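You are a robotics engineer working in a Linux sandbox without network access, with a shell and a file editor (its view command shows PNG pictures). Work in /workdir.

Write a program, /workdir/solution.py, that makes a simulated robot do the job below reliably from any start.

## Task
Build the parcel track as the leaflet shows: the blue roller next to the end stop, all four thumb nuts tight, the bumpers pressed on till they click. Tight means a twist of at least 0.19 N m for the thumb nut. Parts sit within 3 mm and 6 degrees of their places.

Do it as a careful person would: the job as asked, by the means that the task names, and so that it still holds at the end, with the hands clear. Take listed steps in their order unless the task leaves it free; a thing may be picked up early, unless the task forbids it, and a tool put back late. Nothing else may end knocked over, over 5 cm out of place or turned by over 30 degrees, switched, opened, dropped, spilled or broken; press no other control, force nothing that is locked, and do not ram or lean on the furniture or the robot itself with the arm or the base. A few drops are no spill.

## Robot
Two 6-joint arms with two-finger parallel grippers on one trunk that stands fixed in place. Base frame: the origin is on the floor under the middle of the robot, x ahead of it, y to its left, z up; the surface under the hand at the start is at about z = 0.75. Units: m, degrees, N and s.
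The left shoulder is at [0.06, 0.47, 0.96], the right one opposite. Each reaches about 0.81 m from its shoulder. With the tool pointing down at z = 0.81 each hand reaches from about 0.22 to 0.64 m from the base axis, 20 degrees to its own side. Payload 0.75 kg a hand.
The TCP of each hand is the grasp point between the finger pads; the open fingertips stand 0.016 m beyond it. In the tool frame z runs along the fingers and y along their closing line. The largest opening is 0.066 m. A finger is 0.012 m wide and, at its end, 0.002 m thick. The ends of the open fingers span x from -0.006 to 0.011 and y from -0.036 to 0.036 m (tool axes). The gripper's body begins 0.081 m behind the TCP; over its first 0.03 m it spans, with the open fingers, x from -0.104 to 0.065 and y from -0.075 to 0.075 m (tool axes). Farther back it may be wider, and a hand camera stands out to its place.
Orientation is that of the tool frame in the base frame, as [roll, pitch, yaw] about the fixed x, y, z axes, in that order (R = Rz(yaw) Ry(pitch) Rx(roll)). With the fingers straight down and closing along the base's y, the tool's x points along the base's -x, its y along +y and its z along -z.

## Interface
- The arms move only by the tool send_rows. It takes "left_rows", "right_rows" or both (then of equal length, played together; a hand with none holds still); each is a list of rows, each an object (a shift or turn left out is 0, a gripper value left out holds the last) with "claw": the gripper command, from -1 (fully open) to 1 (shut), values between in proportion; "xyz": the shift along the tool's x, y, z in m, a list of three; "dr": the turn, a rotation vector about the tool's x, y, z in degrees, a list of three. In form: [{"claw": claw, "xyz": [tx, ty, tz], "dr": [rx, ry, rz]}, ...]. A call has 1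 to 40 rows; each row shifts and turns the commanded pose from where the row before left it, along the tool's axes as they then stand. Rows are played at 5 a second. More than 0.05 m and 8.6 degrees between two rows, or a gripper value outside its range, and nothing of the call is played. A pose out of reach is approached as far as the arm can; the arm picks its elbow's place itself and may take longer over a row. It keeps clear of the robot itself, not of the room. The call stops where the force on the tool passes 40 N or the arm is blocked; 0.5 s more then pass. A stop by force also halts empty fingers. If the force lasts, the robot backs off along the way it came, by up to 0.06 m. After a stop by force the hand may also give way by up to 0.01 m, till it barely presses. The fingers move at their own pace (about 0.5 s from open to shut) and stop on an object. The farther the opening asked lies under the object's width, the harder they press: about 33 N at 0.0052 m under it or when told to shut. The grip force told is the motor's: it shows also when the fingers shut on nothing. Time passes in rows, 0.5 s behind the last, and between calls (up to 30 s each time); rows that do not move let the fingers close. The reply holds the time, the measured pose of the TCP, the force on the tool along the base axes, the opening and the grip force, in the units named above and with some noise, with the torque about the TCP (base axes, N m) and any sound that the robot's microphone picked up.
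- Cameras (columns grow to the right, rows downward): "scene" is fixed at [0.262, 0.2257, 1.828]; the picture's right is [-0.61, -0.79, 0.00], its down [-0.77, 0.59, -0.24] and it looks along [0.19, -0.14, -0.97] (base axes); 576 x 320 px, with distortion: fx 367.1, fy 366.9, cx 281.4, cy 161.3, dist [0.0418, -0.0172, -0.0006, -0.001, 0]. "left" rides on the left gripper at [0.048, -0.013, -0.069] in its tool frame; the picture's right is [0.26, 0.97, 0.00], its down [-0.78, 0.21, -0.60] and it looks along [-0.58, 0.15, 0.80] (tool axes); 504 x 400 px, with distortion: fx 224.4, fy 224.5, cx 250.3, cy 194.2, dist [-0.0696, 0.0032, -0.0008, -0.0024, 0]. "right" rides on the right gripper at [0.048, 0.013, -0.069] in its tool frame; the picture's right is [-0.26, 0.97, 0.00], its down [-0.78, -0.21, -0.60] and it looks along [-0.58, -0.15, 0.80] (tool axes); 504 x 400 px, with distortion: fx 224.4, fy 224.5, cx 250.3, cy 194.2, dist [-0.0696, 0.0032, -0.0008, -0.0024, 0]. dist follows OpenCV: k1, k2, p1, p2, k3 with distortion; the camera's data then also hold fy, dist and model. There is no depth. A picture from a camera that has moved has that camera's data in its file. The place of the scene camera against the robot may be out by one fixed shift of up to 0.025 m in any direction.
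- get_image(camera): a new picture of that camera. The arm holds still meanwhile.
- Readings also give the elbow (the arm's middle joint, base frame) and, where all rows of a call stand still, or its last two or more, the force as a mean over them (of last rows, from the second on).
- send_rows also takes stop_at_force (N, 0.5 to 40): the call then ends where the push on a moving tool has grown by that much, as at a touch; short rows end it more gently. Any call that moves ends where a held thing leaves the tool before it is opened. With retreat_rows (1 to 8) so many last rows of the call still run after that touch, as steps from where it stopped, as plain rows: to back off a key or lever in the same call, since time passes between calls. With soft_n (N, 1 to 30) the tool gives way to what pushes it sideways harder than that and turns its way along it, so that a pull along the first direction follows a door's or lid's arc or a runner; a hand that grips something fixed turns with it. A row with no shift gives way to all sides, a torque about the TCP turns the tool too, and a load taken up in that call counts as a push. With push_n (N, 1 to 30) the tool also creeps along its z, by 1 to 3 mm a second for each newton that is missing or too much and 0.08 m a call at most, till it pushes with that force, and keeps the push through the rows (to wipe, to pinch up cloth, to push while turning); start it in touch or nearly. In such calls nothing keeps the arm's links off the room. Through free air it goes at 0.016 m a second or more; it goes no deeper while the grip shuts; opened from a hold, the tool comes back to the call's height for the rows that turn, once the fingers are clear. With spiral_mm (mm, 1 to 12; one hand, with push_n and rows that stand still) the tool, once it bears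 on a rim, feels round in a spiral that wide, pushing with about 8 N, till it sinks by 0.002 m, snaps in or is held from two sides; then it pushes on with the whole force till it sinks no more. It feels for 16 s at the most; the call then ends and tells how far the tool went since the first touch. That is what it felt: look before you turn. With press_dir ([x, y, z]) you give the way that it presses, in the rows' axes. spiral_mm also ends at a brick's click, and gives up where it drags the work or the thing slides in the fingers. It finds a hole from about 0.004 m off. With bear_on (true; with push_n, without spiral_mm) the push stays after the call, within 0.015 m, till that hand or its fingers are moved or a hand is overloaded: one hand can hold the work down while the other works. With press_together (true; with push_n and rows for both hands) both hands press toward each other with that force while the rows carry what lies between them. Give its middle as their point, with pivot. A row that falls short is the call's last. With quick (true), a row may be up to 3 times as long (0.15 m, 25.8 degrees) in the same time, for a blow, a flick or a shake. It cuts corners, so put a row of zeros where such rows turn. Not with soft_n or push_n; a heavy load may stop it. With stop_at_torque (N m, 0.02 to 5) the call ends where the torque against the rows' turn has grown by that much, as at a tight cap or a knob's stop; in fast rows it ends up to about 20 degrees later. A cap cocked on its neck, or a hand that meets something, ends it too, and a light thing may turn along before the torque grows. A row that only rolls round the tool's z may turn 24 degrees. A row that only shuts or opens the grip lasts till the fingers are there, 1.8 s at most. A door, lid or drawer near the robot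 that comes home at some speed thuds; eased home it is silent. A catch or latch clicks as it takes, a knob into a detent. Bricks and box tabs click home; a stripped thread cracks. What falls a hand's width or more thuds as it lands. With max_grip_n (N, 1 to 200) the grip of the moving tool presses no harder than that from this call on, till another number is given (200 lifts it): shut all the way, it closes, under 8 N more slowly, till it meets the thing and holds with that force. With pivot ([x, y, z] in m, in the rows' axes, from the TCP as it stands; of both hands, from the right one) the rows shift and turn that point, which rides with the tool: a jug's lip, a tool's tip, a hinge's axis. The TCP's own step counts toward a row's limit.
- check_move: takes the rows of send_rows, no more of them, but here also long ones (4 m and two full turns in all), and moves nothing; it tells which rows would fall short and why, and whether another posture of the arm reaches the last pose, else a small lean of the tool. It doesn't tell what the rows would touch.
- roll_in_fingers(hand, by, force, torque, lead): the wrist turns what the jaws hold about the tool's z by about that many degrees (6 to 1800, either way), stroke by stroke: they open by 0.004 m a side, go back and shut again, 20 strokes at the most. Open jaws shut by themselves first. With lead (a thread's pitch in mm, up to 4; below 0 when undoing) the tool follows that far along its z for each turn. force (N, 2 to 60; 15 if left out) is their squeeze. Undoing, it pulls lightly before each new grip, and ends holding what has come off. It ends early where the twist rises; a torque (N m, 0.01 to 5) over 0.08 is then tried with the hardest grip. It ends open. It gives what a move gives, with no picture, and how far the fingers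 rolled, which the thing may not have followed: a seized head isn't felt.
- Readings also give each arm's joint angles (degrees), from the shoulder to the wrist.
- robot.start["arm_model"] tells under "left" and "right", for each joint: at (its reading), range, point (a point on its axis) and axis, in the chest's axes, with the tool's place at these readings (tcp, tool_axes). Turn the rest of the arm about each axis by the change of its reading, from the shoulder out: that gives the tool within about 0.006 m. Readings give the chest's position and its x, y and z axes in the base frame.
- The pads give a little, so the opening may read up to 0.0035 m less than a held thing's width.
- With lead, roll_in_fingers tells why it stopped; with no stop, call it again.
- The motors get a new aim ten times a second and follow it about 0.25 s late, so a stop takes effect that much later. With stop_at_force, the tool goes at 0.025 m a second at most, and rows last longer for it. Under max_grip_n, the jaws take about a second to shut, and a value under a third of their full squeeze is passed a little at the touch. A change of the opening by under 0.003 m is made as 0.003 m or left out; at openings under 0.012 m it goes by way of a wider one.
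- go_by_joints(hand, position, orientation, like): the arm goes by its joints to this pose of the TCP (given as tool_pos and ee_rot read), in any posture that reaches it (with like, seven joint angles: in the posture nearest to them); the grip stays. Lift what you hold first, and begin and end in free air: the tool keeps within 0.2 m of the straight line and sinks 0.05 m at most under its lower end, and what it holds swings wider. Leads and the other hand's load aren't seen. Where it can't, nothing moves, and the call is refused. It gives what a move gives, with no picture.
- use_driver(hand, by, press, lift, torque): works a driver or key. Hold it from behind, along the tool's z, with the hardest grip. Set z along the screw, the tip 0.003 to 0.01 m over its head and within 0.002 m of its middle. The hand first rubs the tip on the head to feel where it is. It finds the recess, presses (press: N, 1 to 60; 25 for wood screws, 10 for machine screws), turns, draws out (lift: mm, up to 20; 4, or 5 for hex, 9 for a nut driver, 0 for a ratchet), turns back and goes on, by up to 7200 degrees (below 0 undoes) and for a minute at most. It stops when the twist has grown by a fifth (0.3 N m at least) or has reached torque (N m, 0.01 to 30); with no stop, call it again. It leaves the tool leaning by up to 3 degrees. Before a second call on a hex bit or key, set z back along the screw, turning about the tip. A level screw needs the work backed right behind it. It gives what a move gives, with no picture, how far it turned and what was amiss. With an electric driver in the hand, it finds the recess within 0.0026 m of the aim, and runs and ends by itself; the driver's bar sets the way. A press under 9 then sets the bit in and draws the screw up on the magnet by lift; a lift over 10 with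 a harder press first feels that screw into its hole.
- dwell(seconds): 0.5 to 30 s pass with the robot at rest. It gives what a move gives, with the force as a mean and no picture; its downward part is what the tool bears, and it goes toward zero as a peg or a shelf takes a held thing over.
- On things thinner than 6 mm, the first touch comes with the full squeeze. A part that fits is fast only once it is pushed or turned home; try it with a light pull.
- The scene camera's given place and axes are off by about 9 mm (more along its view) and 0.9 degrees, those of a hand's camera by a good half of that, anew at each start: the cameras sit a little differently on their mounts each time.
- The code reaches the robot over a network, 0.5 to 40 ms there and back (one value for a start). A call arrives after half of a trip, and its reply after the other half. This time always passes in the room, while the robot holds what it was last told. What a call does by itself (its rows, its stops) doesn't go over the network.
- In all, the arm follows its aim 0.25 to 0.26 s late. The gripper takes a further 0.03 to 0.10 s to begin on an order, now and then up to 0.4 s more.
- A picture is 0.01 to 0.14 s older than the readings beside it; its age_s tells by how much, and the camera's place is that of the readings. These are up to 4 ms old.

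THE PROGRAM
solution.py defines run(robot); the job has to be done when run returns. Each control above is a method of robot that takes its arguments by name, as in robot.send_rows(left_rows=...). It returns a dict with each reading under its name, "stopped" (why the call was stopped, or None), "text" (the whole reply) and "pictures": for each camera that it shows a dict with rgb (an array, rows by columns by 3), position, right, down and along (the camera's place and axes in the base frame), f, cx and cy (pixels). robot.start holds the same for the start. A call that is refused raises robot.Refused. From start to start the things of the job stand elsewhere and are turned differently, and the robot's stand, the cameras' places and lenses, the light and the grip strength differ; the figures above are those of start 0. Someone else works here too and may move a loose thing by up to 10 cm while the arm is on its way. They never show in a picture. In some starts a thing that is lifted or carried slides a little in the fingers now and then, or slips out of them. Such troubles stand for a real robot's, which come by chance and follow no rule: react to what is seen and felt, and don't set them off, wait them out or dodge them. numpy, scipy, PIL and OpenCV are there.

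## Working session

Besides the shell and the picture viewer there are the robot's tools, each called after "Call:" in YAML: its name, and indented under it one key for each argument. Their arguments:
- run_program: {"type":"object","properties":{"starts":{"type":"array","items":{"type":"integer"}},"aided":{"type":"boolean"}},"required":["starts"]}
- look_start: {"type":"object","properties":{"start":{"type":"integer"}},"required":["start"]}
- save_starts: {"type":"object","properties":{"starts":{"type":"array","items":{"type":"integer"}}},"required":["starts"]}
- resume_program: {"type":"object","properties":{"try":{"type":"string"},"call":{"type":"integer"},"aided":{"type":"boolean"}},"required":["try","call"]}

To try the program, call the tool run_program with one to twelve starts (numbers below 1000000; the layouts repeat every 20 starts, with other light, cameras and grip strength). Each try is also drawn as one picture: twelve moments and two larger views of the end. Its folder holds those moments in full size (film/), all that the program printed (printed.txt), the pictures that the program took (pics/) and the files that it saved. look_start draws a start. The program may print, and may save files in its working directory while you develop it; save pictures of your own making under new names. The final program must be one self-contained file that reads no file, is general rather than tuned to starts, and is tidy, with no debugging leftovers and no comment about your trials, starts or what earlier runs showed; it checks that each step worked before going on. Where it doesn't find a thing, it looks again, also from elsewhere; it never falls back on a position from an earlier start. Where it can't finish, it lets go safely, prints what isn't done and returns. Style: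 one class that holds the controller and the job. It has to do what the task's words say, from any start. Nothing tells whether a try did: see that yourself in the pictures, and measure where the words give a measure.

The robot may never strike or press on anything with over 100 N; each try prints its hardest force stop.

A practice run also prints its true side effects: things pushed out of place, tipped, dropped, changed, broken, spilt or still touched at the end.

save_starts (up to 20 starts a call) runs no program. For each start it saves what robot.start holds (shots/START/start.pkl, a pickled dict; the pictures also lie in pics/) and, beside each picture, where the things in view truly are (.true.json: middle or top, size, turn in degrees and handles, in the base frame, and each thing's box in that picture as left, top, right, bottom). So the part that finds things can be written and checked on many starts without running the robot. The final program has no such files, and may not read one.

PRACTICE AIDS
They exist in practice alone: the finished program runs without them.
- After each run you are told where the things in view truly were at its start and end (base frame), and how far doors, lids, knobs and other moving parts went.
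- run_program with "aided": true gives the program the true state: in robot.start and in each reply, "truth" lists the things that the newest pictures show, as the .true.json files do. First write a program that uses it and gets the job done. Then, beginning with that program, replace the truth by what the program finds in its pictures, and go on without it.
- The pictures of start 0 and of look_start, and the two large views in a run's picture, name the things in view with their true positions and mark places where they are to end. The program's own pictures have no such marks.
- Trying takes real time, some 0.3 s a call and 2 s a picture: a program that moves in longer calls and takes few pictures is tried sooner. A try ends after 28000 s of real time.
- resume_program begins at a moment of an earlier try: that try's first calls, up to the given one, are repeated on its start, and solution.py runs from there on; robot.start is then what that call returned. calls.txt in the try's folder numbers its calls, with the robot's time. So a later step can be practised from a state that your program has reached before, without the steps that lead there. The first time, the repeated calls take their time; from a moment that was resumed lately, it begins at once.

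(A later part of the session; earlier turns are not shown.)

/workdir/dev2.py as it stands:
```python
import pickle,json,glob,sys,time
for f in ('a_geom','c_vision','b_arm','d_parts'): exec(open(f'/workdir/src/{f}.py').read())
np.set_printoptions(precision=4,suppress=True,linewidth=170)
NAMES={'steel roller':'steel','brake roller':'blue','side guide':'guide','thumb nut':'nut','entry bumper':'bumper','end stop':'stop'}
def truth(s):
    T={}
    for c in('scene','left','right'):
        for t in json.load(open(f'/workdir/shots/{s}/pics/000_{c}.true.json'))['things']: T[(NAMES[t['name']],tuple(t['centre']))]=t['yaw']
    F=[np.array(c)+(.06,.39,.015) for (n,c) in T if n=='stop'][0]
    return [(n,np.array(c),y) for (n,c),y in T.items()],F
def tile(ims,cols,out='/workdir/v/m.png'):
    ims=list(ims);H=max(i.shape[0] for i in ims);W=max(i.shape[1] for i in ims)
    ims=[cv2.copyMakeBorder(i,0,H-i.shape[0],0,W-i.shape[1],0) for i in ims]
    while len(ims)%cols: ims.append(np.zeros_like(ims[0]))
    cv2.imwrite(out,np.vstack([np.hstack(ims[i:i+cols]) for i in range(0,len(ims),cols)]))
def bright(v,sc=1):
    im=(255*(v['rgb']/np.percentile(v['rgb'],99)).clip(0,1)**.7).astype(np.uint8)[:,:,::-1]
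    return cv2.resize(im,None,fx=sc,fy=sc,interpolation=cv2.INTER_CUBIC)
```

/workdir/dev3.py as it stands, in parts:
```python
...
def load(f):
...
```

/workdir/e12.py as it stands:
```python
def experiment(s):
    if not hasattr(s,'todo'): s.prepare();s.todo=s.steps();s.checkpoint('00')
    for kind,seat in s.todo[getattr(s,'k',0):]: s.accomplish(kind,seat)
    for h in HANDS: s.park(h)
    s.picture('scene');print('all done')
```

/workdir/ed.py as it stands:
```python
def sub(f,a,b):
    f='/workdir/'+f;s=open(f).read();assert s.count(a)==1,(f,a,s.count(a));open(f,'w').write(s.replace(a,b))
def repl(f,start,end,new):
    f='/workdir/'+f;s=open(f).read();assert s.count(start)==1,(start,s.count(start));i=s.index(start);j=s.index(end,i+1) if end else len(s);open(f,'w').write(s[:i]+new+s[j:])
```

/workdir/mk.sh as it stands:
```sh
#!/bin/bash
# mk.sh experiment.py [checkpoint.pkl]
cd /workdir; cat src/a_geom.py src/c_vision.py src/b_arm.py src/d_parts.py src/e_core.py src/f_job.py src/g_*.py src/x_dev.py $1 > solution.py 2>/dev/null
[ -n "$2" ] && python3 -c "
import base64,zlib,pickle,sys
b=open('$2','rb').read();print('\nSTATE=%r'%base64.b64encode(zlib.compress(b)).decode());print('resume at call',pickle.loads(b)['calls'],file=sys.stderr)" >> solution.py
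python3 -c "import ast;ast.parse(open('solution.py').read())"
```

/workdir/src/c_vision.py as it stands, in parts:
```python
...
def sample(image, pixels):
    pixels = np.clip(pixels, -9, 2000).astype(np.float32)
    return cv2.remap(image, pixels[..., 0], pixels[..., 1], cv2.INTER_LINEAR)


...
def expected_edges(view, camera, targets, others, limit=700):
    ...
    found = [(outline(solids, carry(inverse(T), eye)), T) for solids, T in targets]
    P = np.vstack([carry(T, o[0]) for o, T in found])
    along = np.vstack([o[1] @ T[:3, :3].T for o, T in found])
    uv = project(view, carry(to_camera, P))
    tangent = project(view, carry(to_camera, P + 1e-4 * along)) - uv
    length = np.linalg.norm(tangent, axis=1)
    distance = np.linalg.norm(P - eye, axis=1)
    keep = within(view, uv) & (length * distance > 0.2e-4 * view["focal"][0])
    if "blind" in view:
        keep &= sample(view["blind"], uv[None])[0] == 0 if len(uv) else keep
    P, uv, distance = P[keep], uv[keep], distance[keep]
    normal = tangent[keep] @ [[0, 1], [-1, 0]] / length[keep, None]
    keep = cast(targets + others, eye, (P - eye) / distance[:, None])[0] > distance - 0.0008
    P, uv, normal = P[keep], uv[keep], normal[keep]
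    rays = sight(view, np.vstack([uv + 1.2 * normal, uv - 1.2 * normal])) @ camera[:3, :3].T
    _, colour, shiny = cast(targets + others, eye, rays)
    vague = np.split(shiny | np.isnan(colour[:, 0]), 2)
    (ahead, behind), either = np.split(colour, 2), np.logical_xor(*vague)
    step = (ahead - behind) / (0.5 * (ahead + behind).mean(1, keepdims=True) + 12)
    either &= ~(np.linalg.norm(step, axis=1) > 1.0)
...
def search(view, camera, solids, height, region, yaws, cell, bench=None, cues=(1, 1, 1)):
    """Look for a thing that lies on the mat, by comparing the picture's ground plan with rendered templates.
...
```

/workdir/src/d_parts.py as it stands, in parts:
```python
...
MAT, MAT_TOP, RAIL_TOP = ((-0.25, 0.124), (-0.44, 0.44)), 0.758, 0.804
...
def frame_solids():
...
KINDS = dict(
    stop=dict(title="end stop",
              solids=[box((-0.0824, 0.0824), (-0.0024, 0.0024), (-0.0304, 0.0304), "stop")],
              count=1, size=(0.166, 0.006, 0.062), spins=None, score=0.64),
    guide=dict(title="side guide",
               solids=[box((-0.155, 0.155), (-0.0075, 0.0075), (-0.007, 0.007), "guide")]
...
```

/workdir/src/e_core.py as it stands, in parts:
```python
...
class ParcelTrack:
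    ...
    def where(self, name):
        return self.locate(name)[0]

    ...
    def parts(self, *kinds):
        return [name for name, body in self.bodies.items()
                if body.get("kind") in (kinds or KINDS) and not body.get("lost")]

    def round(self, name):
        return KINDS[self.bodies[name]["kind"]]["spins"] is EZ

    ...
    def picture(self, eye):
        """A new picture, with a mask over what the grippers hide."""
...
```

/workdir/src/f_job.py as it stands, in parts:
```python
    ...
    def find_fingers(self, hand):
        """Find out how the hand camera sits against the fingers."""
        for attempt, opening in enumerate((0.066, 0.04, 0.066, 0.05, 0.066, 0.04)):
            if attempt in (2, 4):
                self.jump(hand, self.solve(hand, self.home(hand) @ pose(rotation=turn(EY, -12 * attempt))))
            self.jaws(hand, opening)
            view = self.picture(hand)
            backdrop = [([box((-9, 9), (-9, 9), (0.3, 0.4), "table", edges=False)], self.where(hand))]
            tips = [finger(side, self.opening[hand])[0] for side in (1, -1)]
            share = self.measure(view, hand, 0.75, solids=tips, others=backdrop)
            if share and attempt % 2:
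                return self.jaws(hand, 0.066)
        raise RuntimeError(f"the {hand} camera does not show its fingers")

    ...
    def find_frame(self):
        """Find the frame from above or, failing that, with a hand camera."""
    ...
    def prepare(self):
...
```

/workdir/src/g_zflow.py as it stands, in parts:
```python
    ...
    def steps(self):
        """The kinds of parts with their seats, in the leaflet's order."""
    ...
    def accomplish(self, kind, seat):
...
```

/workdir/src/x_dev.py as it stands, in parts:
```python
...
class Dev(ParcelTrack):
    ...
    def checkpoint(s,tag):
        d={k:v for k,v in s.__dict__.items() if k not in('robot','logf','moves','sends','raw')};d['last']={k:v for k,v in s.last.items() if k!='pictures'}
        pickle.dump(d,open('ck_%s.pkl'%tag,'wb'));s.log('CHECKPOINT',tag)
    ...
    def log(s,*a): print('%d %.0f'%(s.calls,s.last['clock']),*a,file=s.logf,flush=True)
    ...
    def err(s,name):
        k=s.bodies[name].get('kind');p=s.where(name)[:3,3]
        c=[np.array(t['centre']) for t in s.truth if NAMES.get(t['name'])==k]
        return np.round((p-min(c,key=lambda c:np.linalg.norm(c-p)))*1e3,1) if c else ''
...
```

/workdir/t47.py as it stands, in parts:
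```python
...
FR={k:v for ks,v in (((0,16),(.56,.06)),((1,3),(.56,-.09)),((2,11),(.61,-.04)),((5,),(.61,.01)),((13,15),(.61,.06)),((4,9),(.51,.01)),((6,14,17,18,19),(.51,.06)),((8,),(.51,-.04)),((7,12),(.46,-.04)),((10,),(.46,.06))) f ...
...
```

```bash
cd /workdir && export OMP_NUM_THREADS=1; cat > t80.py <<'EOF'
import sys,re
from dev3 import *
from t47 import FR
for r in sorted(glob.glob('runs/02[45]_start*'))[int(sys.argv[1])::2]:
    n=[re.search(r'v(\d+) s frame',l) for l in open(r+'/log.txt')];n=[m[1] for m in n if m][0]
    s,v=load(r+'/v%s.pkl'%n);cam=s.where('scene camera')
    h=search(v,cam,frame_solids(),RAIL_TOP,((0.35, 0.75), (-0.25, 0.25)),range(-15,16,3),.004)
    s.jump=None;s.find_frame()
    print(r[5:],[round(x[0],2) for x in h[:3]],np.round(1e3*(s.where('frame')[:2,3]-FR[int(r.split('start')[1])%20])),end=' | ')
EOF
python3 t80.py 0 > /tmp/a.txt 2>&1 & python3 t80.py 1 > /tmp/b.txt 2>&1; wait; cat /tmp/a.txt /tmp/b.txt | sed 's/np.float64//g'
```

```text
024_start41 [(0.63), (0.53), (0.52)] [ 19. -12.] | 024_start56 [(0.58), (0.5), (0.5)] [18. -1.] | 024_start64 [(0.62), (0.53), (0.52)] [17. 21.] | 024_start66 [(0.55), (0.49), (0.48)] [29.  8.] | 024_start70 [(0.61), (0.53), (0.52)] [ 18. -23.] | 024_start78 [(0.6), (0.52), (0.51)] [-24.   2.] | 025_start100 [(0.58), (0.5), (0.5)] [-22.   2.] | 025_start109 [(0.6), (0.53), (0.52)] [-12.  24.] | 025_start112 [(0.65), (0.56), (0.55)] [-46.  15.] | 025_start117 [(0.6), (0.53), (0.52)] [6. 5.] | 025_start133 [(0.56), (0.46), (0.46)] [ 7. 25.] | 025_start78 [(0.6), (0.52), (0.51)] [-24.   2.] | 024_start53 [(0.6), (0.52), (0.51)] [ 7. 12.] | 024_start62 [(0.55), (0.47), (0.44)] [ 1. 24.] | 024_start65 [(0.56), (0.49), (0.48)] [17. 14.] | 024_start67 [(0.54), (0.45), (0.45)] [ 11. -10.] | 024_start75 [(0.53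), (0.44), (0.44)] [ 18. -16.] | 024_start83 [(0.56), (0.44), (0.43)] [12.  7.] | 025_start108 [(0.5)] [ 17. -16.] | 025_start111 [(0.59), (0.49), (0.48)] [24.  1.] | 025_start114 [(0.55), (0.48), (0.48)] [-0. -4.] | 025_start119 [(0.61), (0.53), (0.52)] [-18.   0.] | 025_start75 [(0.53), (0.44), (0.44)] [ 19. -16.] | 025_start83 [(0.56), (0.44), (0.43)] [12.  7.] | 
```

Call:
run_program:
  starts: [108,119,121,122,124,125,126,127,130,136,135,128]
  aided: true

```text
start 108: the program ran to its end; ended at 16 s after 16 calls; force stops 0; side effects: none; picture: runs/027_start108/film.png
truly, at the start (base frame, m): steel roller middle [0.499, 0.295, 0.771], turned 0.0 degrees; steel roller middle [0.295, 0.295, 0.771], turned 0.0 degrees; steel roller middle [0.55, 0.295, 0.771], turned 0.0 degrees; steel roller middle [0.346, 0.295, 0.771], turned 0.0 degrees; steel roller middle [0.601, 0.295, 0.771], turned 0.0 degrees; steel roller middle [0.448, 0.295, 0.771], turned 0.0 degrees; brake roller middle [0.397, 0.295, 0.771], turned 0.0 degrees; end stop middle [0.45, -0.43, 0.789], turned -90.0 degrees; side guide middle [0.372, -0.05, 0.765], turned -90.0 degrees; side guide middle [0.314, 0.014, 0.765], turned -88.0 degrees; entry bumper middle [0.565, -0.3, 0.769], turned -90.0 degrees; thumb nut middle [0.48, -0.3, 0.767], turned -90.0 degrees; thumb nut middle [0.484, -0.389, 0.767], turned 141.0 degrees; entry bumper middle [0.565, -0.362, 0.769], turned -90.0 degrees; thumb nut middle [0.405, -0.3, 0.767], turned -90.0 degrees; thumb nut middle [0.405, -0.362, 0.767], turned -90.0 degrees
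truly, at the end (base frame, m): steel roller middle [0.499, 0.295, 0.771], turned 0.0 degrees; steel roller middle [0.295, 0.295, 0.771], turned 0.0 degrees; steel roller middle [0.55, 0.295, 0.771], turned 0.0 degrees; steel roller middle [0.601, 0.295, 0.771], turned 0.0 degrees; steel roller middle [0.448, 0.295, 0.771], turned 0.0 degrees; brake roller middle [0.397, 0.295, 0.771], turned 0.0 degrees; end stop middle [0.45, -0.43, 0.789], turned -90.0 degrees; side guide middle [0.314, 0.014, 0.765], turned -88.0 degrees; entry bumper middle [0.565, -0.3, 0.769], turned -90.0 degrees; thumb nut middle [0.48, -0.3, 0.767], turned -90.0 degrees; thumb nut middle [0.484, -0.389, 0.767], turned 141.0 degrees; entry bumper middle [0.565, -0.362, 0.769], turned -90.0 degrees; thumb nut middle [0.405, -0.3, 0.767], turned -90.0 degrees; thumb nut middle [0.405, -0.362, 0.767], turned -90.0 degrees; left drawer of the table middle [0.448, 0.26, 0.655], slid to 0.0 (shut 0.0, open 0.31)
truly, parts that move: left drawer of the table slides from 0 (shut) to 310 (open) mm: 0 at the start, 0 to 0 on the way, 0 at the end
RuntimeError: the left camera does not show its fingers

start 119: the program ran to its end; ended at 15 s after 16 calls; force stops 0; side effects: none; picture: runs/027_start119/film.png
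truly, at the start (base frame, m): steel roller middle [0.499, 0.395, 0.771], turned 0.0 degrees; steel roller middle [0.295, 0.395, 0.771], turned 0.0 degrees; steel roller middle [0.55, 0.395, 0.771], turned 0.0 degrees; steel roller middle [0.346, 0.395, 0.771], turned 0.0 degrees; steel roller middle [0.601, 0.395, 0.771], turned 0.0 degrees; steel roller middle [0.448, 0.395, 0.771], turned 0.0 degrees; brake roller middle [0.397, 0.395, 0.771], turned 0.0 degrees; end stop middle [0.45, -0.33, 0.789], turned -90.0 degrees; side guide middle [0.372, 0.05, 0.765], turned -90.0 degrees; side guide middle [0.316, 0.07, 0.765], turned -90.0 degrees; entry bumper middle [0.565, -0.2, 0.769], turned -90.0 degrees; thumb nut middle [0.48, -0.2, 0.767], turned -90.0 degrees; thumb nut middle [0.48, -0.262, 0.767], turned -90.0 degrees; entry bumper middle [0.568, -0.293, 0.769], turned 108.0 degrees; thumb nut middle [0.405, -0.2, 0.767], turned -90.0 degrees; thumb nut middle [0.387, -0.291, 0.767], turned 146.0 degrees
truly, at the end (base frame, m): steel roller middle [0.499, 0.395, 0.771], turned 0.0 degrees; steel roller middle [0.295, 0.395, 0.771], turned 0.0 degrees; steel roller middle [0.55, 0.395, 0.771], turned 0.0 degrees; steel roller middle [0.346, 0.395, 0.771], turned 0.0 degrees; steel roller middle [0.601, 0.395, 0.771], turned 0.0 degrees; steel roller middle [0.448, 0.395, 0.771], turned 0.0 degrees; brake roller middle [0.397, 0.395, 0.771], turned 0.0 degrees; end stop middle [0.45, -0.33, 0.789], turned -90.0 degrees; side guide middle [0.372, 0.05, 0.765], turned -90.0 degrees; side guide middle [0.316, 0.07, 0.765], turned -90.0 degrees; entry bumper middle [0.565, -0.2, 0.769], turned -90.0 degrees; thumb nut middle [0.48, -0.2, 0.767], turned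 -90.0 degrees; thumb nut middle [0.48, -0.262, 0.767], turned -90.0 degrees; entry bumper middle [0.568, -0.293, 0.769], turned 108.0 degrees; thumb nut middle [0.405, -0.2, 0.767], turned -90.0 degrees; thumb nut middle [0.387, -0.291, 0.767], turned 146.0 degrees
RuntimeError: the left camera does not show its fingers

start 121: the program ran to its end; ended at 15 s after 16 calls; force stops 0; side effects: none; picture: runs/027_start121/film.png
truly, at the start (base frame, m): steel roller middle [0.549, 0.245, 0.771], turned 0.0 degrees; steel roller middle [0.345, 0.245, 0.771], turned 0.0 degrees; steel roller middle [0.6, 0.245, 0.771], turned 0.0 degrees; steel roller middle [0.396, 0.245, 0.771], turned 0.0 degrees; steel roller middle [0.651, 0.245, 0.771], turned 0.0 degrees; steel roller middle [0.498, 0.245, 0.771], turned 0.0 degrees; brake roller middle [0.447, 0.245, 0.771], turned 0.0 degrees; end stop middle [0.5, -0.48, 0.789], turned -90.0 degrees; side guide middle [0.422, -0.1, 0.765], turned -90.0 degrees; side guide middle [0.337, -0.092, 0.765], turned 97.0 degrees; entry bumper middle [0.615, -0.35, 0.769], turned -90.0 degrees; thumb nut middle [0.53, -0.35, 0.767], turned -90.0 degrees; thumb nut middle [0.53, -0.412, 0.767], turned -90.0 degrees; entry bumper middle [0.615, -0.412, 0.769], turned -90.0 degrees; thumb nut middle [0.455, -0.35, 0.767], turned -90.0 degrees; thumb nut middle [0.426, -0.443, 0.767], turned 25.0 degrees
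truly, at the end (base frame, m): steel roller middle [0.549, 0.245, 0.771], turned 0.0 degrees; steel roller middle [0.345, 0.245, 0.771], turned 0.0 degrees; steel roller middle [0.6, 0.245, 0.771], turned 0.0 degrees; steel roller middle [0.396, 0.245, 0.771], turned 0.0 degrees; steel roller middle [0.651, 0.245, 0.771], turned 0.0 degrees; steel roller middle [0.498, 0.245, 0.771], turned 0.0 degrees; brake roller middle [0.447, 0.245, 0.771], turned 0.0 degrees; end stop middle [0.5, -0.48, 0.789], turned -90.0 degrees; side guide middle [0.422, -0.1, 0.765], turned -90.0 degrees; side guide middle [0.337, -0.092, 0.765], turned 97.0 degrees; entry bumper middle [0.615, -0.35, 0.769], turned -90.0 degrees; thumb nut middle [0.53, -0.35, 0.767], turned -90.0 degrees; thumb nut middle [0.53, -0.412, 0.767], turned -90.0 degrees; entry bumper middle [0.615, -0.412, 0.769], turned -90.0 degrees; thumb nut middle [0.455, -0.35, 0.767], turned -90.0 degrees; thumb nut middle [0.426, -0.443, 0.767], turned 25.0 degrees
RuntimeError: the left camera does not show its fingers

start 122: the program ran to its end; ended at 15 s after 16 calls; force stops 0; side effects: none; picture: runs/027_start122/film.png
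truly, at the start (base frame, m): steel roller middle [0.599, 0.295, 0.771], turned 0.0 degrees; steel roller middle [0.395, 0.295, 0.771], turned 0.0 degrees; steel roller middle [0.65, 0.295, 0.771], turned 0.0 degrees; steel roller middle [0.446, 0.295, 0.771], turned 0.0 degrees; steel roller middle [0.701, 0.295, 0.771], turned 0.0 degrees; steel roller middle [0.548, 0.295, 0.771], turned 0.0 degrees; brake roller middle [0.497, 0.295, 0.771], turned 0.0 degrees; end stop middle [0.55, -0.43, 0.789], turned -90.0 degrees; side guide middle [0.472, -0.05, 0.765], turned -90.0 degrees; side guide middle [0.416, -0.03, 0.765], turned -90.0 degrees; entry bumper middle [0.665, -0.3, 0.769], turned -90.0 degrees; thumb nut middle [0.58, -0.3, 0.767], turned -90.0 degrees; thumb nut middle [0.58, -0.362, 0.767], turned -90.0 degrees; entry bumper middle [0.665, -0.362, 0.769], turned -90.0 degrees; thumb nut middle [0.505, -0.3, 0.767], turned -90.0 degrees; thumb nut middle [0.489, -0.384, 0.767], turned -19.0 degrees
truly, at the end (base frame, m): steel roller middle [0.599, 0.295, 0.771], turned 0.0 degrees; steel roller middle [0.395, 0.295, 0.771], turned 0.0 degrees; steel roller middle [0.65, 0.295, 0.771], turned 0.0 degrees; steel roller middle [0.446, 0.295, 0.771], turned 0.0 degrees; steel roller middle [0.701, 0.295, 0.771], turned 0.0 degrees; steel roller middle [0.548, 0.295, 0.771], turned 0.0 degrees; brake roller middle [0.497, 0.295, 0.771], turned 0.0 degrees; end stop middle [0.55, -0.43, 0.789], turned -90.0 degrees; side guide middle [0.472, -0.05, 0.765], turned -90.0 degrees; side guide middle [0.416, -0.03, 0.765], turned -90.0 degrees; entry bumper middle [0.665, -0.3, 0.769], turned -90.0 degrees; thumb nut middle [0.58, -0.3, 0.767],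 turned -90.0 degrees; thumb nut middle [0.58, -0.362, 0.767], turned -90.0 degrees; entry bumper middle [0.665, -0.362, 0.769], turned -90.0 degrees; thumb nut middle [0.505, -0.3, 0.767], turned -90.0 degrees; thumb nut middle [0.489, -0.384, 0.767], turned -19.0 degrees
RuntimeError: the left camera does not show its fingers

start 124: the program ran to its end; ended at 17 s after 16 calls; force stops 0; side effects: none; picture: runs/027_start124/film.png
truly, at the start (base frame, m): steel roller middle [0.499, 0.345, 0.771], turned 0.0 degrees; steel roller middle [0.295, 0.345, 0.771], turned 0.0 degrees; steel roller middle [0.55, 0.345, 0.771], turned 0.0 degrees; steel roller middle [0.346, 0.345, 0.771], turned 0.0 degrees; steel roller middle [0.601, 0.345, 0.771], turned 0.0 degrees; steel roller middle [0.448, 0.345, 0.771], turned 0.0 degrees; brake roller middle [0.397, 0.345, 0.771], turned 0.0 degrees; end stop middle [0.45, -0.38, 0.789], turned -90.0 degrees; side guide middle [0.372, 0.0, 0.765], turned -90.0 degrees; side guide middle [0.316, 0.02, 0.765], turned -90.0 degrees; entry bumper middle [0.565, -0.25, 0.769], turned -90.0 degrees; thumb nut middle [0.48, -0.25, 0.767], turned -90.0 degrees; thumb nut middle [0.48, -0.312, 0.767], turned -90.0 degrees; entry bumper middle [0.562, -0.3, 0.769], turned 101.0 degrees; thumb nut middle [0.405, -0.25, 0.767], turned -90.0 degrees; thumb nut middle [0.335, -0.327, 0.767], turned -102.0 degrees
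truly, at the end (base frame, m): steel roller middle [0.499, 0.345, 0.771], turned 0.0 degrees; steel roller middle [0.295, 0.345, 0.771], turned 0.0 degrees; steel roller middle [0.55, 0.345, 0.771], turned 0.0 degrees; steel roller middle [0.346, 0.345, 0.771], turned 0.0 degrees; steel roller middle [0.601, 0.345, 0.771], turned 0.0 degrees; steel roller middle [0.448, 0.345, 0.771], turned 0.0 degrees; brake roller middle [0.397, 0.345, 0.771], turned 0.0 degrees; end stop middle [0.45, -0.38, 0.789], turned -90.0 degrees; side guide middle [0.372, 0.0, 0.765], turned -90.0 degrees; side guide middle [0.316, 0.02, 0.765], turned -90.0 degrees; entry bumper middle [0.565, -0.25, 0.769], turned -90.0 degrees; thumb nut middle [0.48, -0.25, 0.767], turned -90.0 degrees; thumb nut middle [0.48, -0.312, 0.767], turned -90.0 degrees; entry bumper middle [0.562, -0.3, 0.769], turned 101.0 degrees; thumb nut middle [0.405, -0.25, 0.767], turned -90.0 degrees; thumb nut middle [0.335, -0.327, 0.767], turned -102.0 degrees
RuntimeError: the left camera does not show its fingers

start 125: the program ran to its end; ended at 15 s after 16 calls; force stops 0; side effects: none; picture: runs/027_start125/film.png
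truly, at the start (base frame, m): steel roller middle [0.599, 0.345, 0.771], turned 0.0 degrees; steel roller middle [0.395, 0.345, 0.771], turned 0.0 degrees; steel roller middle [0.65, 0.345, 0.771], turned 0.0 degrees; steel roller middle [0.446, 0.345, 0.771], turned 0.0 degrees; steel roller middle [0.701, 0.345, 0.771], turned 0.0 degrees; steel roller middle [0.548, 0.345, 0.771], turned 0.0 degrees; brake roller middle [0.497, 0.345, 0.771], turned 0.0 degrees; end stop middle [0.55, -0.38, 0.789], turned -90.0 degrees; side guide middle [0.472, 0.0, 0.765], turned -90.0 degrees; side guide middle [0.416, 0.02, 0.765], turned -90.0 degrees; entry bumper middle [0.665, -0.25, 0.769], turned -90.0 degrees; thumb nut middle [0.58, -0.25, 0.767], turned -90.0 degrees; thumb nut middle [0.58, -0.312, 0.767], turned -90.0 degrees; entry bumper middle [0.665, -0.312, 0.769], turned -90.0 degrees; thumb nut middle [0.505, -0.25, 0.767], turned -90.0 degrees; thumb nut middle [0.452, -0.327, 0.767], turned -167.0 degrees
truly, at the end (base frame, m): steel roller middle [0.599, 0.345, 0.771], turned 0.0 degrees; steel roller middle [0.395, 0.345, 0.771], turned 0.0 degrees; steel roller middle [0.65, 0.345, 0.771], turned 0.0 degrees; steel roller middle [0.446, 0.345, 0.771], turned 0.0 degrees; steel roller middle [0.701, 0.345, 0.771], turned 0.0 degrees; steel roller middle [0.548, 0.345, 0.771], turned 0.0 degrees; brake roller middle [0.497, 0.345, 0.771], turned 0.0 degrees; end stop middle [0.55, -0.38, 0.789], turned -90.0 degrees; side guide middle [0.472, 0.0, 0.765], turned -90.0 degrees; side guide middle [0.416, 0.02, 0.765], turned -90.0 degrees; entry bumper middle [0.665, -0.25, 0.769], turned -90.0 degrees; thumb nut middle [0.58, -0.25, 0.767],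 turned -90.0 degrees; thumb nut middle [0.58, -0.312, 0.767], turned -90.0 degrees; entry bumper middle [0.665, -0.312, 0.769], turned -90.0 degrees; thumb nut middle [0.505, -0.25, 0.767], turned -90.0 degrees; thumb nut middle [0.452, -0.327, 0.767], turned -167.0 degrees
RuntimeError: the left camera does not show its fingers

start 126: the program ran to its end; ended at 15 s after 16 calls; force stops 0; side effects: none; picture: runs/027_start126/film.png
truly, at the start (base frame, m): steel roller middle [0.499, 0.395, 0.771], turned 0.0 degrees; steel roller middle [0.295, 0.395, 0.771], turned 0.0 degrees; steel roller middle [0.55, 0.395, 0.771], turned 0.0 degrees; steel roller middle [0.346, 0.395, 0.771], turned 0.0 degrees; steel roller middle [0.601, 0.395, 0.771], turned 0.0 degrees; steel roller middle [0.448, 0.395, 0.771], turned 0.0 degrees; brake roller middle [0.397, 0.395, 0.771], turned 0.0 degrees; end stop middle [0.45, -0.33, 0.789], turned -90.0 degrees; side guide middle [0.372, 0.05, 0.765], turned -90.0 degrees; side guide middle [0.316, 0.07, 0.765], turned -90.0 degrees; entry bumper middle [0.565, -0.2, 0.769], turned -90.0 degrees; thumb nut middle [0.48, -0.2, 0.767], turned -90.0 degrees; thumb nut middle [0.48, -0.262, 0.767], turned -90.0 degrees; entry bumper middle [0.565, -0.262, 0.769], turned -90.0 degrees; thumb nut middle [0.405, -0.2, 0.767], turned -90.0 degrees; thumb nut middle [0.315, -0.275, 0.767], turned -66.0 degrees
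truly, at the end (base frame, m): steel roller middle [0.499, 0.395, 0.771], turned 0.0 degrees; steel roller middle [0.295, 0.395, 0.771], turned 0.0 degrees; steel roller middle [0.55, 0.395, 0.771], turned 0.0 degrees; steel roller middle [0.346, 0.395, 0.771], turned 0.0 degrees; steel roller middle [0.601, 0.395, 0.771], turned 0.0 degrees; steel roller middle [0.448, 0.395, 0.771], turned 0.0 degrees; brake roller middle [0.397, 0.395, 0.771], turned 0.0 degrees; end stop middle [0.45, -0.33, 0.789], turned -90.0 degrees; side guide middle [0.372, 0.05, 0.765], turned -90.0 degrees; side guide middle [0.316, 0.07, 0.765], turned -90.0 degrees; entry bumper middle [0.565, -0.2, 0.769], turned -90.0 degrees; thumb nut middle [0.48, -0.2, 0.767], turned -90.0 degrees; thumb nut middle [0.48, -0.262, 0.767], turned -90.0 degrees; entry bumper middle [0.565, -0.262, 0.769], turned -90.0 degrees; thumb nut middle [0.405, -0.2, 0.767], turned -90.0 degrees; thumb nut middle [0.315, -0.275, 0.767], turned -66.0 degrees
RuntimeError: the left camera does not show its fingers

start 127: the program ran to its end; ended at 15 s after 16 calls; force stops 0; side effects: none; picture: runs/027_start127/film.png
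truly, at the start (base frame, m): steel roller middle [0.449, 0.295, 0.771], turned 0.0 degrees; steel roller middle [0.245, 0.295, 0.771], turned 0.0 degrees; steel roller middle [0.5, 0.295, 0.771], turned 0.0 degrees; steel roller middle [0.296, 0.295, 0.771], turned 0.0 degrees; steel roller middle [0.551, 0.295, 0.771], turned 0.0 degrees; steel roller middle [0.398, 0.295, 0.771], turned 0.0 degrees; brake roller middle [0.347, 0.295, 0.771], turned 0.0 degrees; end stop middle [0.4, -0.43, 0.789], turned -90.0 degrees; side guide middle [0.322, -0.05, 0.765], turned -90.0 degrees; side guide middle [0.234, -0.07, 0.765], turned -83.0 degrees; entry bumper middle [0.515, -0.3, 0.769], turned -90.0 degrees; thumb nut middle [0.43, -0.3, 0.767], turned -90.0 degrees; thumb nut middle [0.432, -0.385, 0.767], turned 170.0 degrees; entry bumper middle [0.515, -0.362, 0.769], turned -90.0 degrees; thumb nut middle [0.355, -0.3, 0.767], turned -90.0 degrees; thumb nut middle [0.321, -0.382, 0.767], turned 34.0 degrees
truly, at the end (base frame, m): steel roller middle [0.449, 0.295, 0.771], turned 0.0 degrees; steel roller middle [0.245, 0.295, 0.771], turned 0.0 degrees; steel roller middle [0.5, 0.295, 0.771], turned 0.0 degrees; steel roller middle [0.296, 0.295, 0.771], turned 0.0 degrees; steel roller middle [0.551, 0.295, 0.771], turned 0.0 degrees; steel roller middle [0.398, 0.295, 0.771], turned 0.0 degrees; brake roller middle [0.347, 0.295, 0.771], turned 0.0 degrees; end stop middle [0.4, -0.43, 0.789], turned -90.0 degrees; side guide middle [0.322, -0.05, 0.765], turned -90.0 degrees; side guide middle [0.234, -0.07, 0.765], turned -83.0 degrees; entry bumper middle [0.515, -0.3, 0.769], turned -90.0 degrees; thumb nut middle [0.43, -0.3, 0.767], turned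 -90.0 degrees; thumb nut middle [0.432, -0.385, 0.767], turned 170.0 degrees; entry bumper middle [0.515, -0.362, 0.769], turned -90.0 degrees; thumb nut middle [0.355, -0.3, 0.767], turned -90.0 degrees; thumb nut middle [0.321, -0.382, 0.767], turned 34.0 degrees
RuntimeError: the left camera does not show its fingers

start 130: the program ran to its end; ended at 15 s after 16 calls; force stops 0; side effects: none; picture: runs/027_start130/film.png
truly, at the start (base frame, m): steel roller middle [0.449, 0.395, 0.771], turned 0.0 degrees; steel roller middle [0.245, 0.395, 0.771], turned 0.0 degrees; steel roller middle [0.5, 0.395, 0.771], turned 0.0 degrees; steel roller middle [0.296, 0.395, 0.771], turned 0.0 degrees; steel roller middle [0.551, 0.395, 0.771], turned 0.0 degrees; steel roller middle [0.398, 0.395, 0.771], turned 0.0 degrees; brake roller middle [0.347, 0.395, 0.771], turned 0.0 degrees; end stop middle [0.4, -0.33, 0.789], turned -90.0 degrees; side guide middle [0.322, 0.05, 0.765], turned -90.0 degrees; side guide middle [0.247, 0.03, 0.765], turned -88.0 degrees; entry bumper middle [0.515, -0.2, 0.769], turned -90.0 degrees; thumb nut middle [0.43, -0.2, 0.767], turned -90.0 degrees; thumb nut middle [0.43, -0.262, 0.767], turned -90.0 degrees; entry bumper middle [0.518, -0.31, 0.769], turned 176.0 degrees; thumb nut middle [0.355, -0.2, 0.767], turned -90.0 degrees; thumb nut middle [0.272, -0.288, 0.767], turned 25.0 degrees
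truly, at the end (base frame, m): steel roller middle [0.449, 0.395, 0.771], turned 0.0 degrees; steel roller middle [0.245, 0.395, 0.771], turned 0.0 degrees; steel roller middle [0.5, 0.395, 0.771], turned 0.0 degrees; steel roller middle [0.296, 0.395, 0.771], turned 0.0 degrees; steel roller middle [0.551, 0.395, 0.771], turned 0.0 degrees; steel roller middle [0.398, 0.395, 0.771], turned 0.0 degrees; brake roller middle [0.347, 0.395, 0.771], turned 0.0 degrees; end stop middle [0.4, -0.33, 0.789], turned -90.0 degrees; side guide middle [0.322, 0.05, 0.765], turned -90.0 degrees; side guide middle [0.247, 0.03, 0.765], turned -88.0 degrees; entry bumper middle [0.515, -0.2, 0.769], turned -90.0 degrees; thumb nut middle [0.43, -0.2, 0.767], turned -90.0 degrees; thumb nut middle [0.43, -0.262, 0.767], turned -90.0 degrees; entry bumper middle [0.518, -0.31, 0.769], turned 176.0 degrees; thumb nut middle [0.355, -0.2, 0.767], turned -90.0 degrees; thumb nut middle [0.272, -0.288, 0.767], turned 25.0 degrees
RuntimeError: the left camera does not show its fingers

start 136: the program ran to its end; ended at 15 s after 16 calls; force stops 0; side effects: none; picture: runs/027_start136/film.png
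truly, at the start (base frame, m): steel roller middle [0.549, 0.395, 0.771], turned 0.0 degrees; steel roller middle [0.345, 0.395, 0.771], turned 0.0 degrees; steel roller middle [0.6, 0.395, 0.771], turned 0.0 degrees; steel roller middle [0.396, 0.395, 0.771], turned 0.0 degrees; steel roller middle [0.651, 0.395, 0.771], turned 0.0 degrees; steel roller middle [0.498, 0.395, 0.771], turned 0.0 degrees; brake roller middle [0.447, 0.395, 0.771], turned 0.0 degrees; end stop middle [0.5, -0.33, 0.789], turned -90.0 degrees; side guide middle [0.422, 0.05, 0.765], turned -90.0 degrees; side guide middle [0.366, 0.07, 0.765], turned -90.0 degrees; entry bumper middle [0.615, -0.2, 0.769], turned -90.0 degrees; thumb nut middle [0.53, -0.2, 0.767], turned -90.0 degrees; thumb nut middle [0.53, -0.262, 0.767], turned -90.0 degrees; entry bumper middle [0.615, -0.262, 0.769], turned -90.0 degrees; thumb nut middle [0.455, -0.2, 0.767], turned -90.0 degrees; thumb nut middle [0.455, -0.262, 0.767], turned -90.0 degrees
truly, at the end (base frame, m): steel roller middle [0.549, 0.395, 0.771], turned 0.0 degrees; steel roller middle [0.345, 0.395, 0.771], turned 0.0 degrees; steel roller middle [0.6, 0.395, 0.771], turned 0.0 degrees; steel roller middle [0.396, 0.395, 0.771], turned 0.0 degrees; steel roller middle [0.651, 0.395, 0.771], turned 0.0 degrees; steel roller middle [0.498, 0.395, 0.771], turned 0.0 degrees; brake roller middle [0.447, 0.395, 0.771], turned 0.0 degrees; end stop middle [0.5, -0.33, 0.789], turned -90.0 degrees; side guide middle [0.422, 0.05, 0.765], turned -90.0 degrees; side guide middle [0.366, 0.07, 0.765], turned -90.0 degrees; entry bumper middle [0.615, -0.2, 0.769], turned -90.0 degrees; thumb nut middle [0.53, -0.2, 0.767], turned -90.0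 degrees; thumb nut middle [0.53, -0.262, 0.767], turned -90.0 degrees; entry bumper middle [0.615, -0.262, 0.769], turned -90.0 degrees; thumb nut middle [0.455, -0.2, 0.767], turned -90.0 degrees; thumb nut middle [0.455, -0.262, 0.767], turned -90.0 degrees
RuntimeError: the left camera does not show its fingers

start 135: the program ran to its end; ended at 17 s after 16 calls; force stops 0; side effects: none; picture: runs/027_start135/film.png
truly, at the start (base frame, m): steel roller middle [0.599, 0.395, 0.771], turned 0.0 degrees; steel roller middle [0.395, 0.395, 0.771], turned 0.0 degrees; steel roller middle [0.65, 0.395, 0.771], turned 0.0 degrees; steel roller middle [0.446, 0.395, 0.771], turned 0.0 degrees; steel roller middle [0.701, 0.395, 0.771], turned 0.0 degrees; steel roller middle [0.548, 0.395, 0.771], turned 0.0 degrees; brake roller middle [0.497, 0.395, 0.771], turned 0.0 degrees; end stop middle [0.55, -0.33, 0.789], turned -90.0 degrees; side guide middle [0.472, 0.05, 0.765], turned -90.0 degrees; side guide middle [0.388, -0.057, 0.765], turned 96.0 degrees; entry bumper middle [0.665, -0.2, 0.769], turned -90.0 degrees; thumb nut middle [0.58, -0.2, 0.767], turned -90.0 degrees; thumb nut middle [0.58, -0.262, 0.767], turned -90.0 degrees; entry bumper middle [0.665, -0.262, 0.769], turned -90.0 degrees; thumb nut middle [0.505, -0.2, 0.767], turned -90.0 degrees; thumb nut middle [0.47, -0.277, 0.767], turned -32.0 degrees
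truly, at the end (base frame, m): steel roller middle [0.599, 0.395, 0.771], turned 0.0 degrees; steel roller middle [0.395, 0.395, 0.771], turned 0.0 degrees; steel roller middle [0.65, 0.395, 0.771], turned 0.0 degrees; steel roller middle [0.446, 0.395, 0.771], turned 0.0 degrees; steel roller middle [0.701, 0.395, 0.771], turned 0.0 degrees; steel roller middle [0.548, 0.395, 0.771], turned 0.0 degrees; brake roller middle [0.497, 0.395, 0.771], turned 0.0 degrees; end stop middle [0.55, -0.33, 0.789], turned -90.0 degrees; side guide middle [0.472, 0.05, 0.765], turned -90.0 degrees; side guide middle [0.388, -0.057, 0.765], turned 96.0 degrees; entry bumper middle [0.665, -0.2, 0.769], turned -90.0 degrees; thumb nut middle [0.58, -0.2, 0.767], turned -90.0 degrees; thumb nut middle [0.58, -0.262, 0.767], turned -90.0 degrees; entry bumper middle [0.665, -0.262, 0.769], turned -90.0 degrees; thumb nut middle [0.505, -0.2, 0.767], turned -90.0 degrees; thumb nut middle [0.47, -0.277, 0.767], turned -32.0 degrees
RuntimeError: the left camera does not show its fingers

start 128: the program ran to its end; ended at 16 s after 16 calls; force stops 0; side effects: none; picture: runs/027_start128/film.png
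truly, at the start (base frame, m): steel roller middle [0.499, 0.295, 0.771], turned 0.0 degrees; steel roller middle [0.295, 0.295, 0.771], turned 0.0 degrees; steel roller middle [0.55, 0.295, 0.771], turned 0.0 degrees; steel roller middle [0.346, 0.295, 0.771], turned 0.0 degrees; steel roller middle [0.601, 0.295, 0.771], turned 0.0 degrees; steel roller middle [0.448, 0.295, 0.771], turned 0.0 degrees; brake roller middle [0.397, 0.295, 0.771], turned 0.0 degrees; end stop middle [0.45, -0.43, 0.789], turned -90.0 degrees; side guide middle [0.372, -0.05, 0.765], turned -90.0 degrees; side guide middle [0.314, 0.014, 0.765], turned -88.0 degrees; entry bumper middle [0.565, -0.3, 0.769], turned -90.0 degrees; thumb nut middle [0.48, -0.3, 0.767], turned -90.0 degrees; thumb nut middle [0.484, -0.389, 0.767], turned 141.0 degrees; entry bumper middle [0.565, -0.362, 0.769], turned -90.0 degrees; thumb nut middle [0.405, -0.3, 0.767], turned -90.0 degrees; thumb nut middle [0.405, -0.362, 0.767], turned -90.0 degrees
truly, at the end (base frame, m): steel roller middle [0.499, 0.295, 0.771], turned 0.0 degrees; steel roller middle [0.295, 0.295, 0.771], turned 0.0 degrees; steel roller middle [0.55, 0.295, 0.771], turned 0.0 degrees; steel roller middle [0.346, 0.295, 0.771], turned 0.0 degrees; steel roller middle [0.601, 0.295, 0.771], turned 0.0 degrees; steel roller middle [0.448, 0.295, 0.771], turned 0.0 degrees; brake roller middle [0.397, 0.295, 0.771], turned 0.0 degrees; end stop middle [0.45, -0.43, 0.789], turned -90.0 degrees; side guide middle [0.372, -0.05, 0.765], turned -90.0 degrees; side guide middle [0.314, 0.014, 0.765], turned -88.0 degrees; entry bumper middle [0.565, -0.3, 0.769], turned -90.0 degrees; thumb nut middle [0.48, -0.3, 0.767],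 turned -90.0 degrees; thumb nut middle [0.484, -0.389, 0.767], turned 141.0 degrees; entry bumper middle [0.565, -0.362, 0.769], turned -90.0 degrees; thumb nut middle [0.405, -0.3, 0.767], turned -90.0 degrees; thumb nut middle [0.405, -0.362, 0.767], turned -90.0 degrees
RuntimeError: the left camera does not show its fingers
```

```bash
cd /workdir && export OMP_NUM_THREADS=1; diff src_bak6/e_core.py src/e_core.py | head -60; grep "v00[12]" runs/027_start121/log.txt
```

```text
4,5c4,5
< SLIP, SHOVE = spread((5, 0.5, 4), (1, 8, 1)), spread((6, 6, 0.2), (0.2, 0.2, 5))
< ASKEW, SIZE_DOUBT = spread((3, 3, 7), 3), 0.02
---
> SLIP, SLIDE = spread((5, 0.5, 4), (1, 8, 1)), spread((4, 0.5, 4), (0.5, 2, 0.5))
> SHOVE, ASKEW, SIZE_DOUBT = spread((6, 6, 0.2), (0.2, 0.2, 5)), spread((3, 3, 7), 3), 0.02
128,138c128,129
<         view.update(name=eye + " camera", robot=np.zeros(view["rgb"].shape[:2], np.uint8),
<                     grippers=[(self.gripper(hand), self.where(hand)) for hand in HANDS])
<         to_camera = inverse(self.where(view["name"]))
<         for solids, T in view["grippers"]:
<             for solid in solids:
<                 corners = carry(to_camera @ T, solid["hull"])
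<                 if (corners[:, 2] > 0.004).all() or len(solid["hull"]) > 8:
<                     pixels = project(view, corners[corners[:, 2] > 0.004])
<                     if len(pixels) > 2:
<                         cv2.fillConvexPoly(view["robot"], cv2.convexHull(np.clip(pixels, -9000, 9000).astype(np.int32)), 1)
<         view["robot"] = cv2.dilate(view["robot"], disc(4))
---
>         view.update(name=eye + " camera", grippers=[(self.gripper(hand), self.where(hand)) for hand in HANDS])
>         view["blind"] = view["robot"] = silhouette(view, self.where(view["name"]), view["grippers"], 4)
205c196,197
<         share = self.measure(view, name, doubt=None if not wary else SLIP if name in self.held.values() else SHOVE)
---
>         doubt = SHOVE if name not in self.held.values() else SLIDE if self.round(name) else SLIP
>         share = self.measure(view, name, doubt=doubt if wary else None)
4 6   v001 l left NO 0.00 0 [0.0 0.0 0.0|0.0 0.0 0.0] far 0.0   0.0s
6 7   v002 l left NO 0.00 0 [0.0 0.0 0.0|0.0 0.0 0.0] far 0.0   0.0s
```

```bash
cd /workdir && export OMP_NUM_THREADS=1; python3 - <<'EOF'
from ed import *
sub('src/f_job.py','''            view = self.picture(hand)
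            backdrop =''','''            view = self.picture(hand)
            view["blind"] = 0 * view["robot"]
            backdrop =''')
sub('src/c_vision.py','''    if "blind" in view:
        keep &= sample(view["blind"], uv[None])[0] == 0 if len(uv) else keep
''','''    if len(uv):
        keep &= sample(view["blind"], uv[None])[0] == 0
''')
sub('src/c_vision.py','''    if "blind" in view:
        value = value * (sample(view["blind"], pixels) == 0)
    return value, np.abs(skew)
''','''    return value * (sample(view["blind"], pixels) == 0), np.abs(skew)
''')
EOF
cat > t81.py <<'EOF'
from dev3 import *
for r in sorted(glob.glob('runs/027_start*')):
    s,v=load(r+'/v002.pkl');out=[];m=s.measure
    def meas(*a,**k): out.append(round(m(*a,**k),2));return out[-1]
    s.measure=meas;s.jaws=s.jump=lambda *a:0;s.find_fingers('left');print(r[-3:],out,end=' ')
EOF
python3 t81.py; ./mk.sh e12.py
```

```text
108 [1.0, 1.0] 119 [1.0, 1.0] 121 [1.0, 1.0] 122 [1.0, 1.0] 124 [1.0, 1.0] 125 [1.0, 1.0] 126 [0.99, 0.98] 127 [0.97, 0.97] 128 [1.0, 1.0] 130 [1.0, 1.0] 135 [1.0, 1.0] 136 [1.0, 1.0] 
```

```bash
cd /workdir && cat > e15.py <<'EOF'
def experiment(s):
    s.prepare();s.todo=s.steps();s.checkpoint('00');print({k:len(s.parts(k)) for k in KINDS},[np.round(s.err(n)[:2]).tolist() for n in s.parts()])
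    for kind,seat in s.todo[:1]: s.accomplish(kind,seat)
EOF
./mk.sh e15.py
```

```text
(no output)
```

Call:
run_program:
  starts: [108]
  aided: true

```text
start 108: the program ran to its end; ended at 170 s after 75 calls; force stops 0; side effects: none; picture: runs/028_start108/film.png
truly, at the start (base frame, m): steel roller middle [0.499, 0.295, 0.771], turned 0.0 degrees; steel roller middle [0.295, 0.295, 0.771], turned 0.0 degrees; steel roller middle [0.55, 0.295, 0.771], turned 0.0 degrees; steel roller middle [0.346, 0.295, 0.771], turned 0.0 degrees; steel roller middle [0.601, 0.295, 0.771], turned 0.0 degrees; steel roller middle [0.448, 0.295, 0.771], turned 0.0 degrees; brake roller middle [0.397, 0.295, 0.771], turned 0.0 degrees; end stop middle [0.45, -0.43, 0.789], turned -90.0 degrees; side guide middle [0.372, -0.05, 0.765], turned -90.0 degrees; side guide middle [0.314, 0.014, 0.765], turned -88.0 degrees; entry bumper middle [0.565, -0.3, 0.769], turned -90.0 degrees; thumb nut middle [0.48, -0.3, 0.767], turned -90.0 degrees; thumb nut middle [0.484, -0.389, 0.767], turned 141.0 degrees; entry bumper middle [0.565, -0.362, 0.769], turned -90.0 degrees; thumb nut middle [0.405, -0.3, 0.767], turned -90.0 degrees; thumb nut middle [0.405, -0.362, 0.767], turned -90.0 degrees
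truly, at the end (base frame, m): steel roller middle [0.499, 0.295, 0.771], turned 0.0 degrees; steel roller middle [0.295, 0.295, 0.771], turned 0.0 degrees; steel roller middle [0.55, 0.295, 0.771], turned 0.0 degrees; steel roller middle [0.511, -0.086, 0.796], turned -90.0 degrees; steel roller middle [0.601, 0.295, 0.771], turned 0.0 degrees; steel roller middle [0.448, 0.295, 0.771], turned 0.0 degrees; brake roller middle [0.397, 0.295, 0.771], turned 0.0 degrees; end stop middle [0.45, -0.43, 0.789], turned -90.0 degrees; side guide middle [0.372, -0.05, 0.765], turned -90.0 degrees; side guide middle [0.314, 0.014, 0.765], turned -88.0 degrees; entry bumper middle [0.565, -0.3, 0.769], turned -90.0 degrees; thumb nut middle [0.48, -0.3, 0.767], turned -90.0 degrees; thumb nut middle [0.484, -0.389, 0.767], turned 141.0 degrees; entry bumper middle [0.565, -0.362, 0.769], turned -90.0 degrees; thumb nut middle [0.405, -0.3, 0.767], turned -90.0 degrees; thumb nut middle [0.405, -0.362, 0.767], turned -90.0 degrees
{'stop': 1, 'guide': 2, 'blue': 1, 'steel': 6, 'bumper': 2, 'nut': 4} [[1.0, -5.0], [0.0, 1.0], [-1.0, 4.0], [10.0, 5.0], [2.0, 2.0], [1.0, -5.0], [-1.0, -4.0], [-1.0, -3.0], [-2.0, -3.0], [-2.0, 0.0], [2.0, -2.0], [1.0, -2.0], [1.0, -3.0], [1.0, -3.0], [-0.0, -3.0], [160.0, 480.0]]
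```

```bash
cd /workdir && awk '/> spot/{f=1} /CHECKPOINT 00/{f=0} f' runs/028_start108/log.txt | grep -E "v[0-9]+|face " | grep -v "> face" | sed -E 's/ \[[^]]*\|[^]]*\] far [0-9.]+//; s/ +/ /g' | cut -c1-90 | awk '!/ NO /||n++<8'
```

```text
34 73 v015 s guide 1 ok 0.76 68 [ 1.2 -4.5 -0. ] 0.1s
34 73 v015 s guide 2 ok 0.92 101 [0.6 3.1 0. ] 0.1s
34 73 v015 s blue 1 ok 0.66 36 [-1.4 4.5 -0. ] 0.1s
34 73 v015 s bumper 1 ok 0.56 16 [ 1.7 -5. -0. ] 0.1s
34 73 v015 s bumper 2 ok 0.82 21 [-0.5 -2.8 0. ] 0.1s
34 73 v015 s nut 1 ok 0.51 18 [ 0. -2.8 -0. ] 0.1s
34 73 v015 s nut 2 ok 0.53 16 [-0.5 -3.2 -0. ] 0.1s
34 73 v015 s nut 3 ok 0.57 20 [-0.6 0.9 0. ] 0.1s
35 84 face left dist 260 [ 0.36 -0.26 -0.89] [-29. -16. 134. -1. 52. 7.]
36 84 v016 l frame ok 0.63 221 0.2s
36 84 v016 l steel 3 ok 0.66 91 [ 1.9 -0.1 -0. ] 0.1s
36 84 v016 l steel 4 ok 0.70 136 [ 0.8 0.3 -0. ] 0.2s
37 88 face left dist 260 [ 0.41 -0.18 -0.89] [-19. 15. 97. -1. 58. 5.]
38 88 v017 l frame ok 0.94 121 0.1s
38 88 v017 l steel 5 ok 0.60 103 [ 0.1 -0.8 -0. ] 0.2s
38 88 v017 l steel 6 ok 0.51 104 [ 0.1 -1.1 -0. ] 0.2s
38 88 v017 l nut 4 NO 0.18 10 [101.1 562.3 0. ] 0.1s
39 94 face left dist 260 [ 0.22 -0.39 -0.89] [-52. 12. 101. -1. 57. 7.]
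40 94 v018 l frame ok 0.64 444 0.5s
41 98 face left dist 260 [ 0.36 -0.26 -0.89] [-40. 36. 61. 1. 71. -5.]
42 98 v019 l frame ok 0.71 348 0.3s
42 98 v019 l stop 1 ok 0.61 51 [160. 480.2 -0. ] 0.1s
44 107 face right dist 260 [ 0.44 0.09 -0.89] [ 19. -24. 140. 0. 52. 6.]
45 107 v020 r frame ok 0.65 64 0.1s
45 107 v020 r nut 4 NO 0.04 2 [-25.4 -81.2 0. ] 0.1s
45 107 v020 r nut 4 NO 0.03 2 [ 1.1 -105.7 0. ] 0.1s
45 107 v020 r nut 4 NO 0.05 3 [-65.4 -81.2 0. ] 0.1s
45 107 v020 r nut 4 NO 0.39 23 [ -23.9 -100.7 0. ] 0.1s
45 107 v020 r nut 4 NO 0.28 18 [ -13.9 -103.2 0. ] 0.1s
45 107 v020 r nut 4 NO 0.30 16 [-28.9 -70.7 0. ] 0.1s
45 107 v020 r nut 4 ok 0.95 36 [ 0.1 -4.4 0. ] 0.1s
45 107 v020 r nut 4 NO 0.25 11 [ -6.4 -22.7 0. ] 0.1s
46 111 face right dist 260 [ 0.45 0. -0.89] [ 13. 10. 104. 0. 55. 11.]
47 111 v021 r frame ok 0.76 167 0.2s
47 111 v021 r nut 4 ok 0.96 71 [-0.2 -3.4 0. ] 0.1s
```

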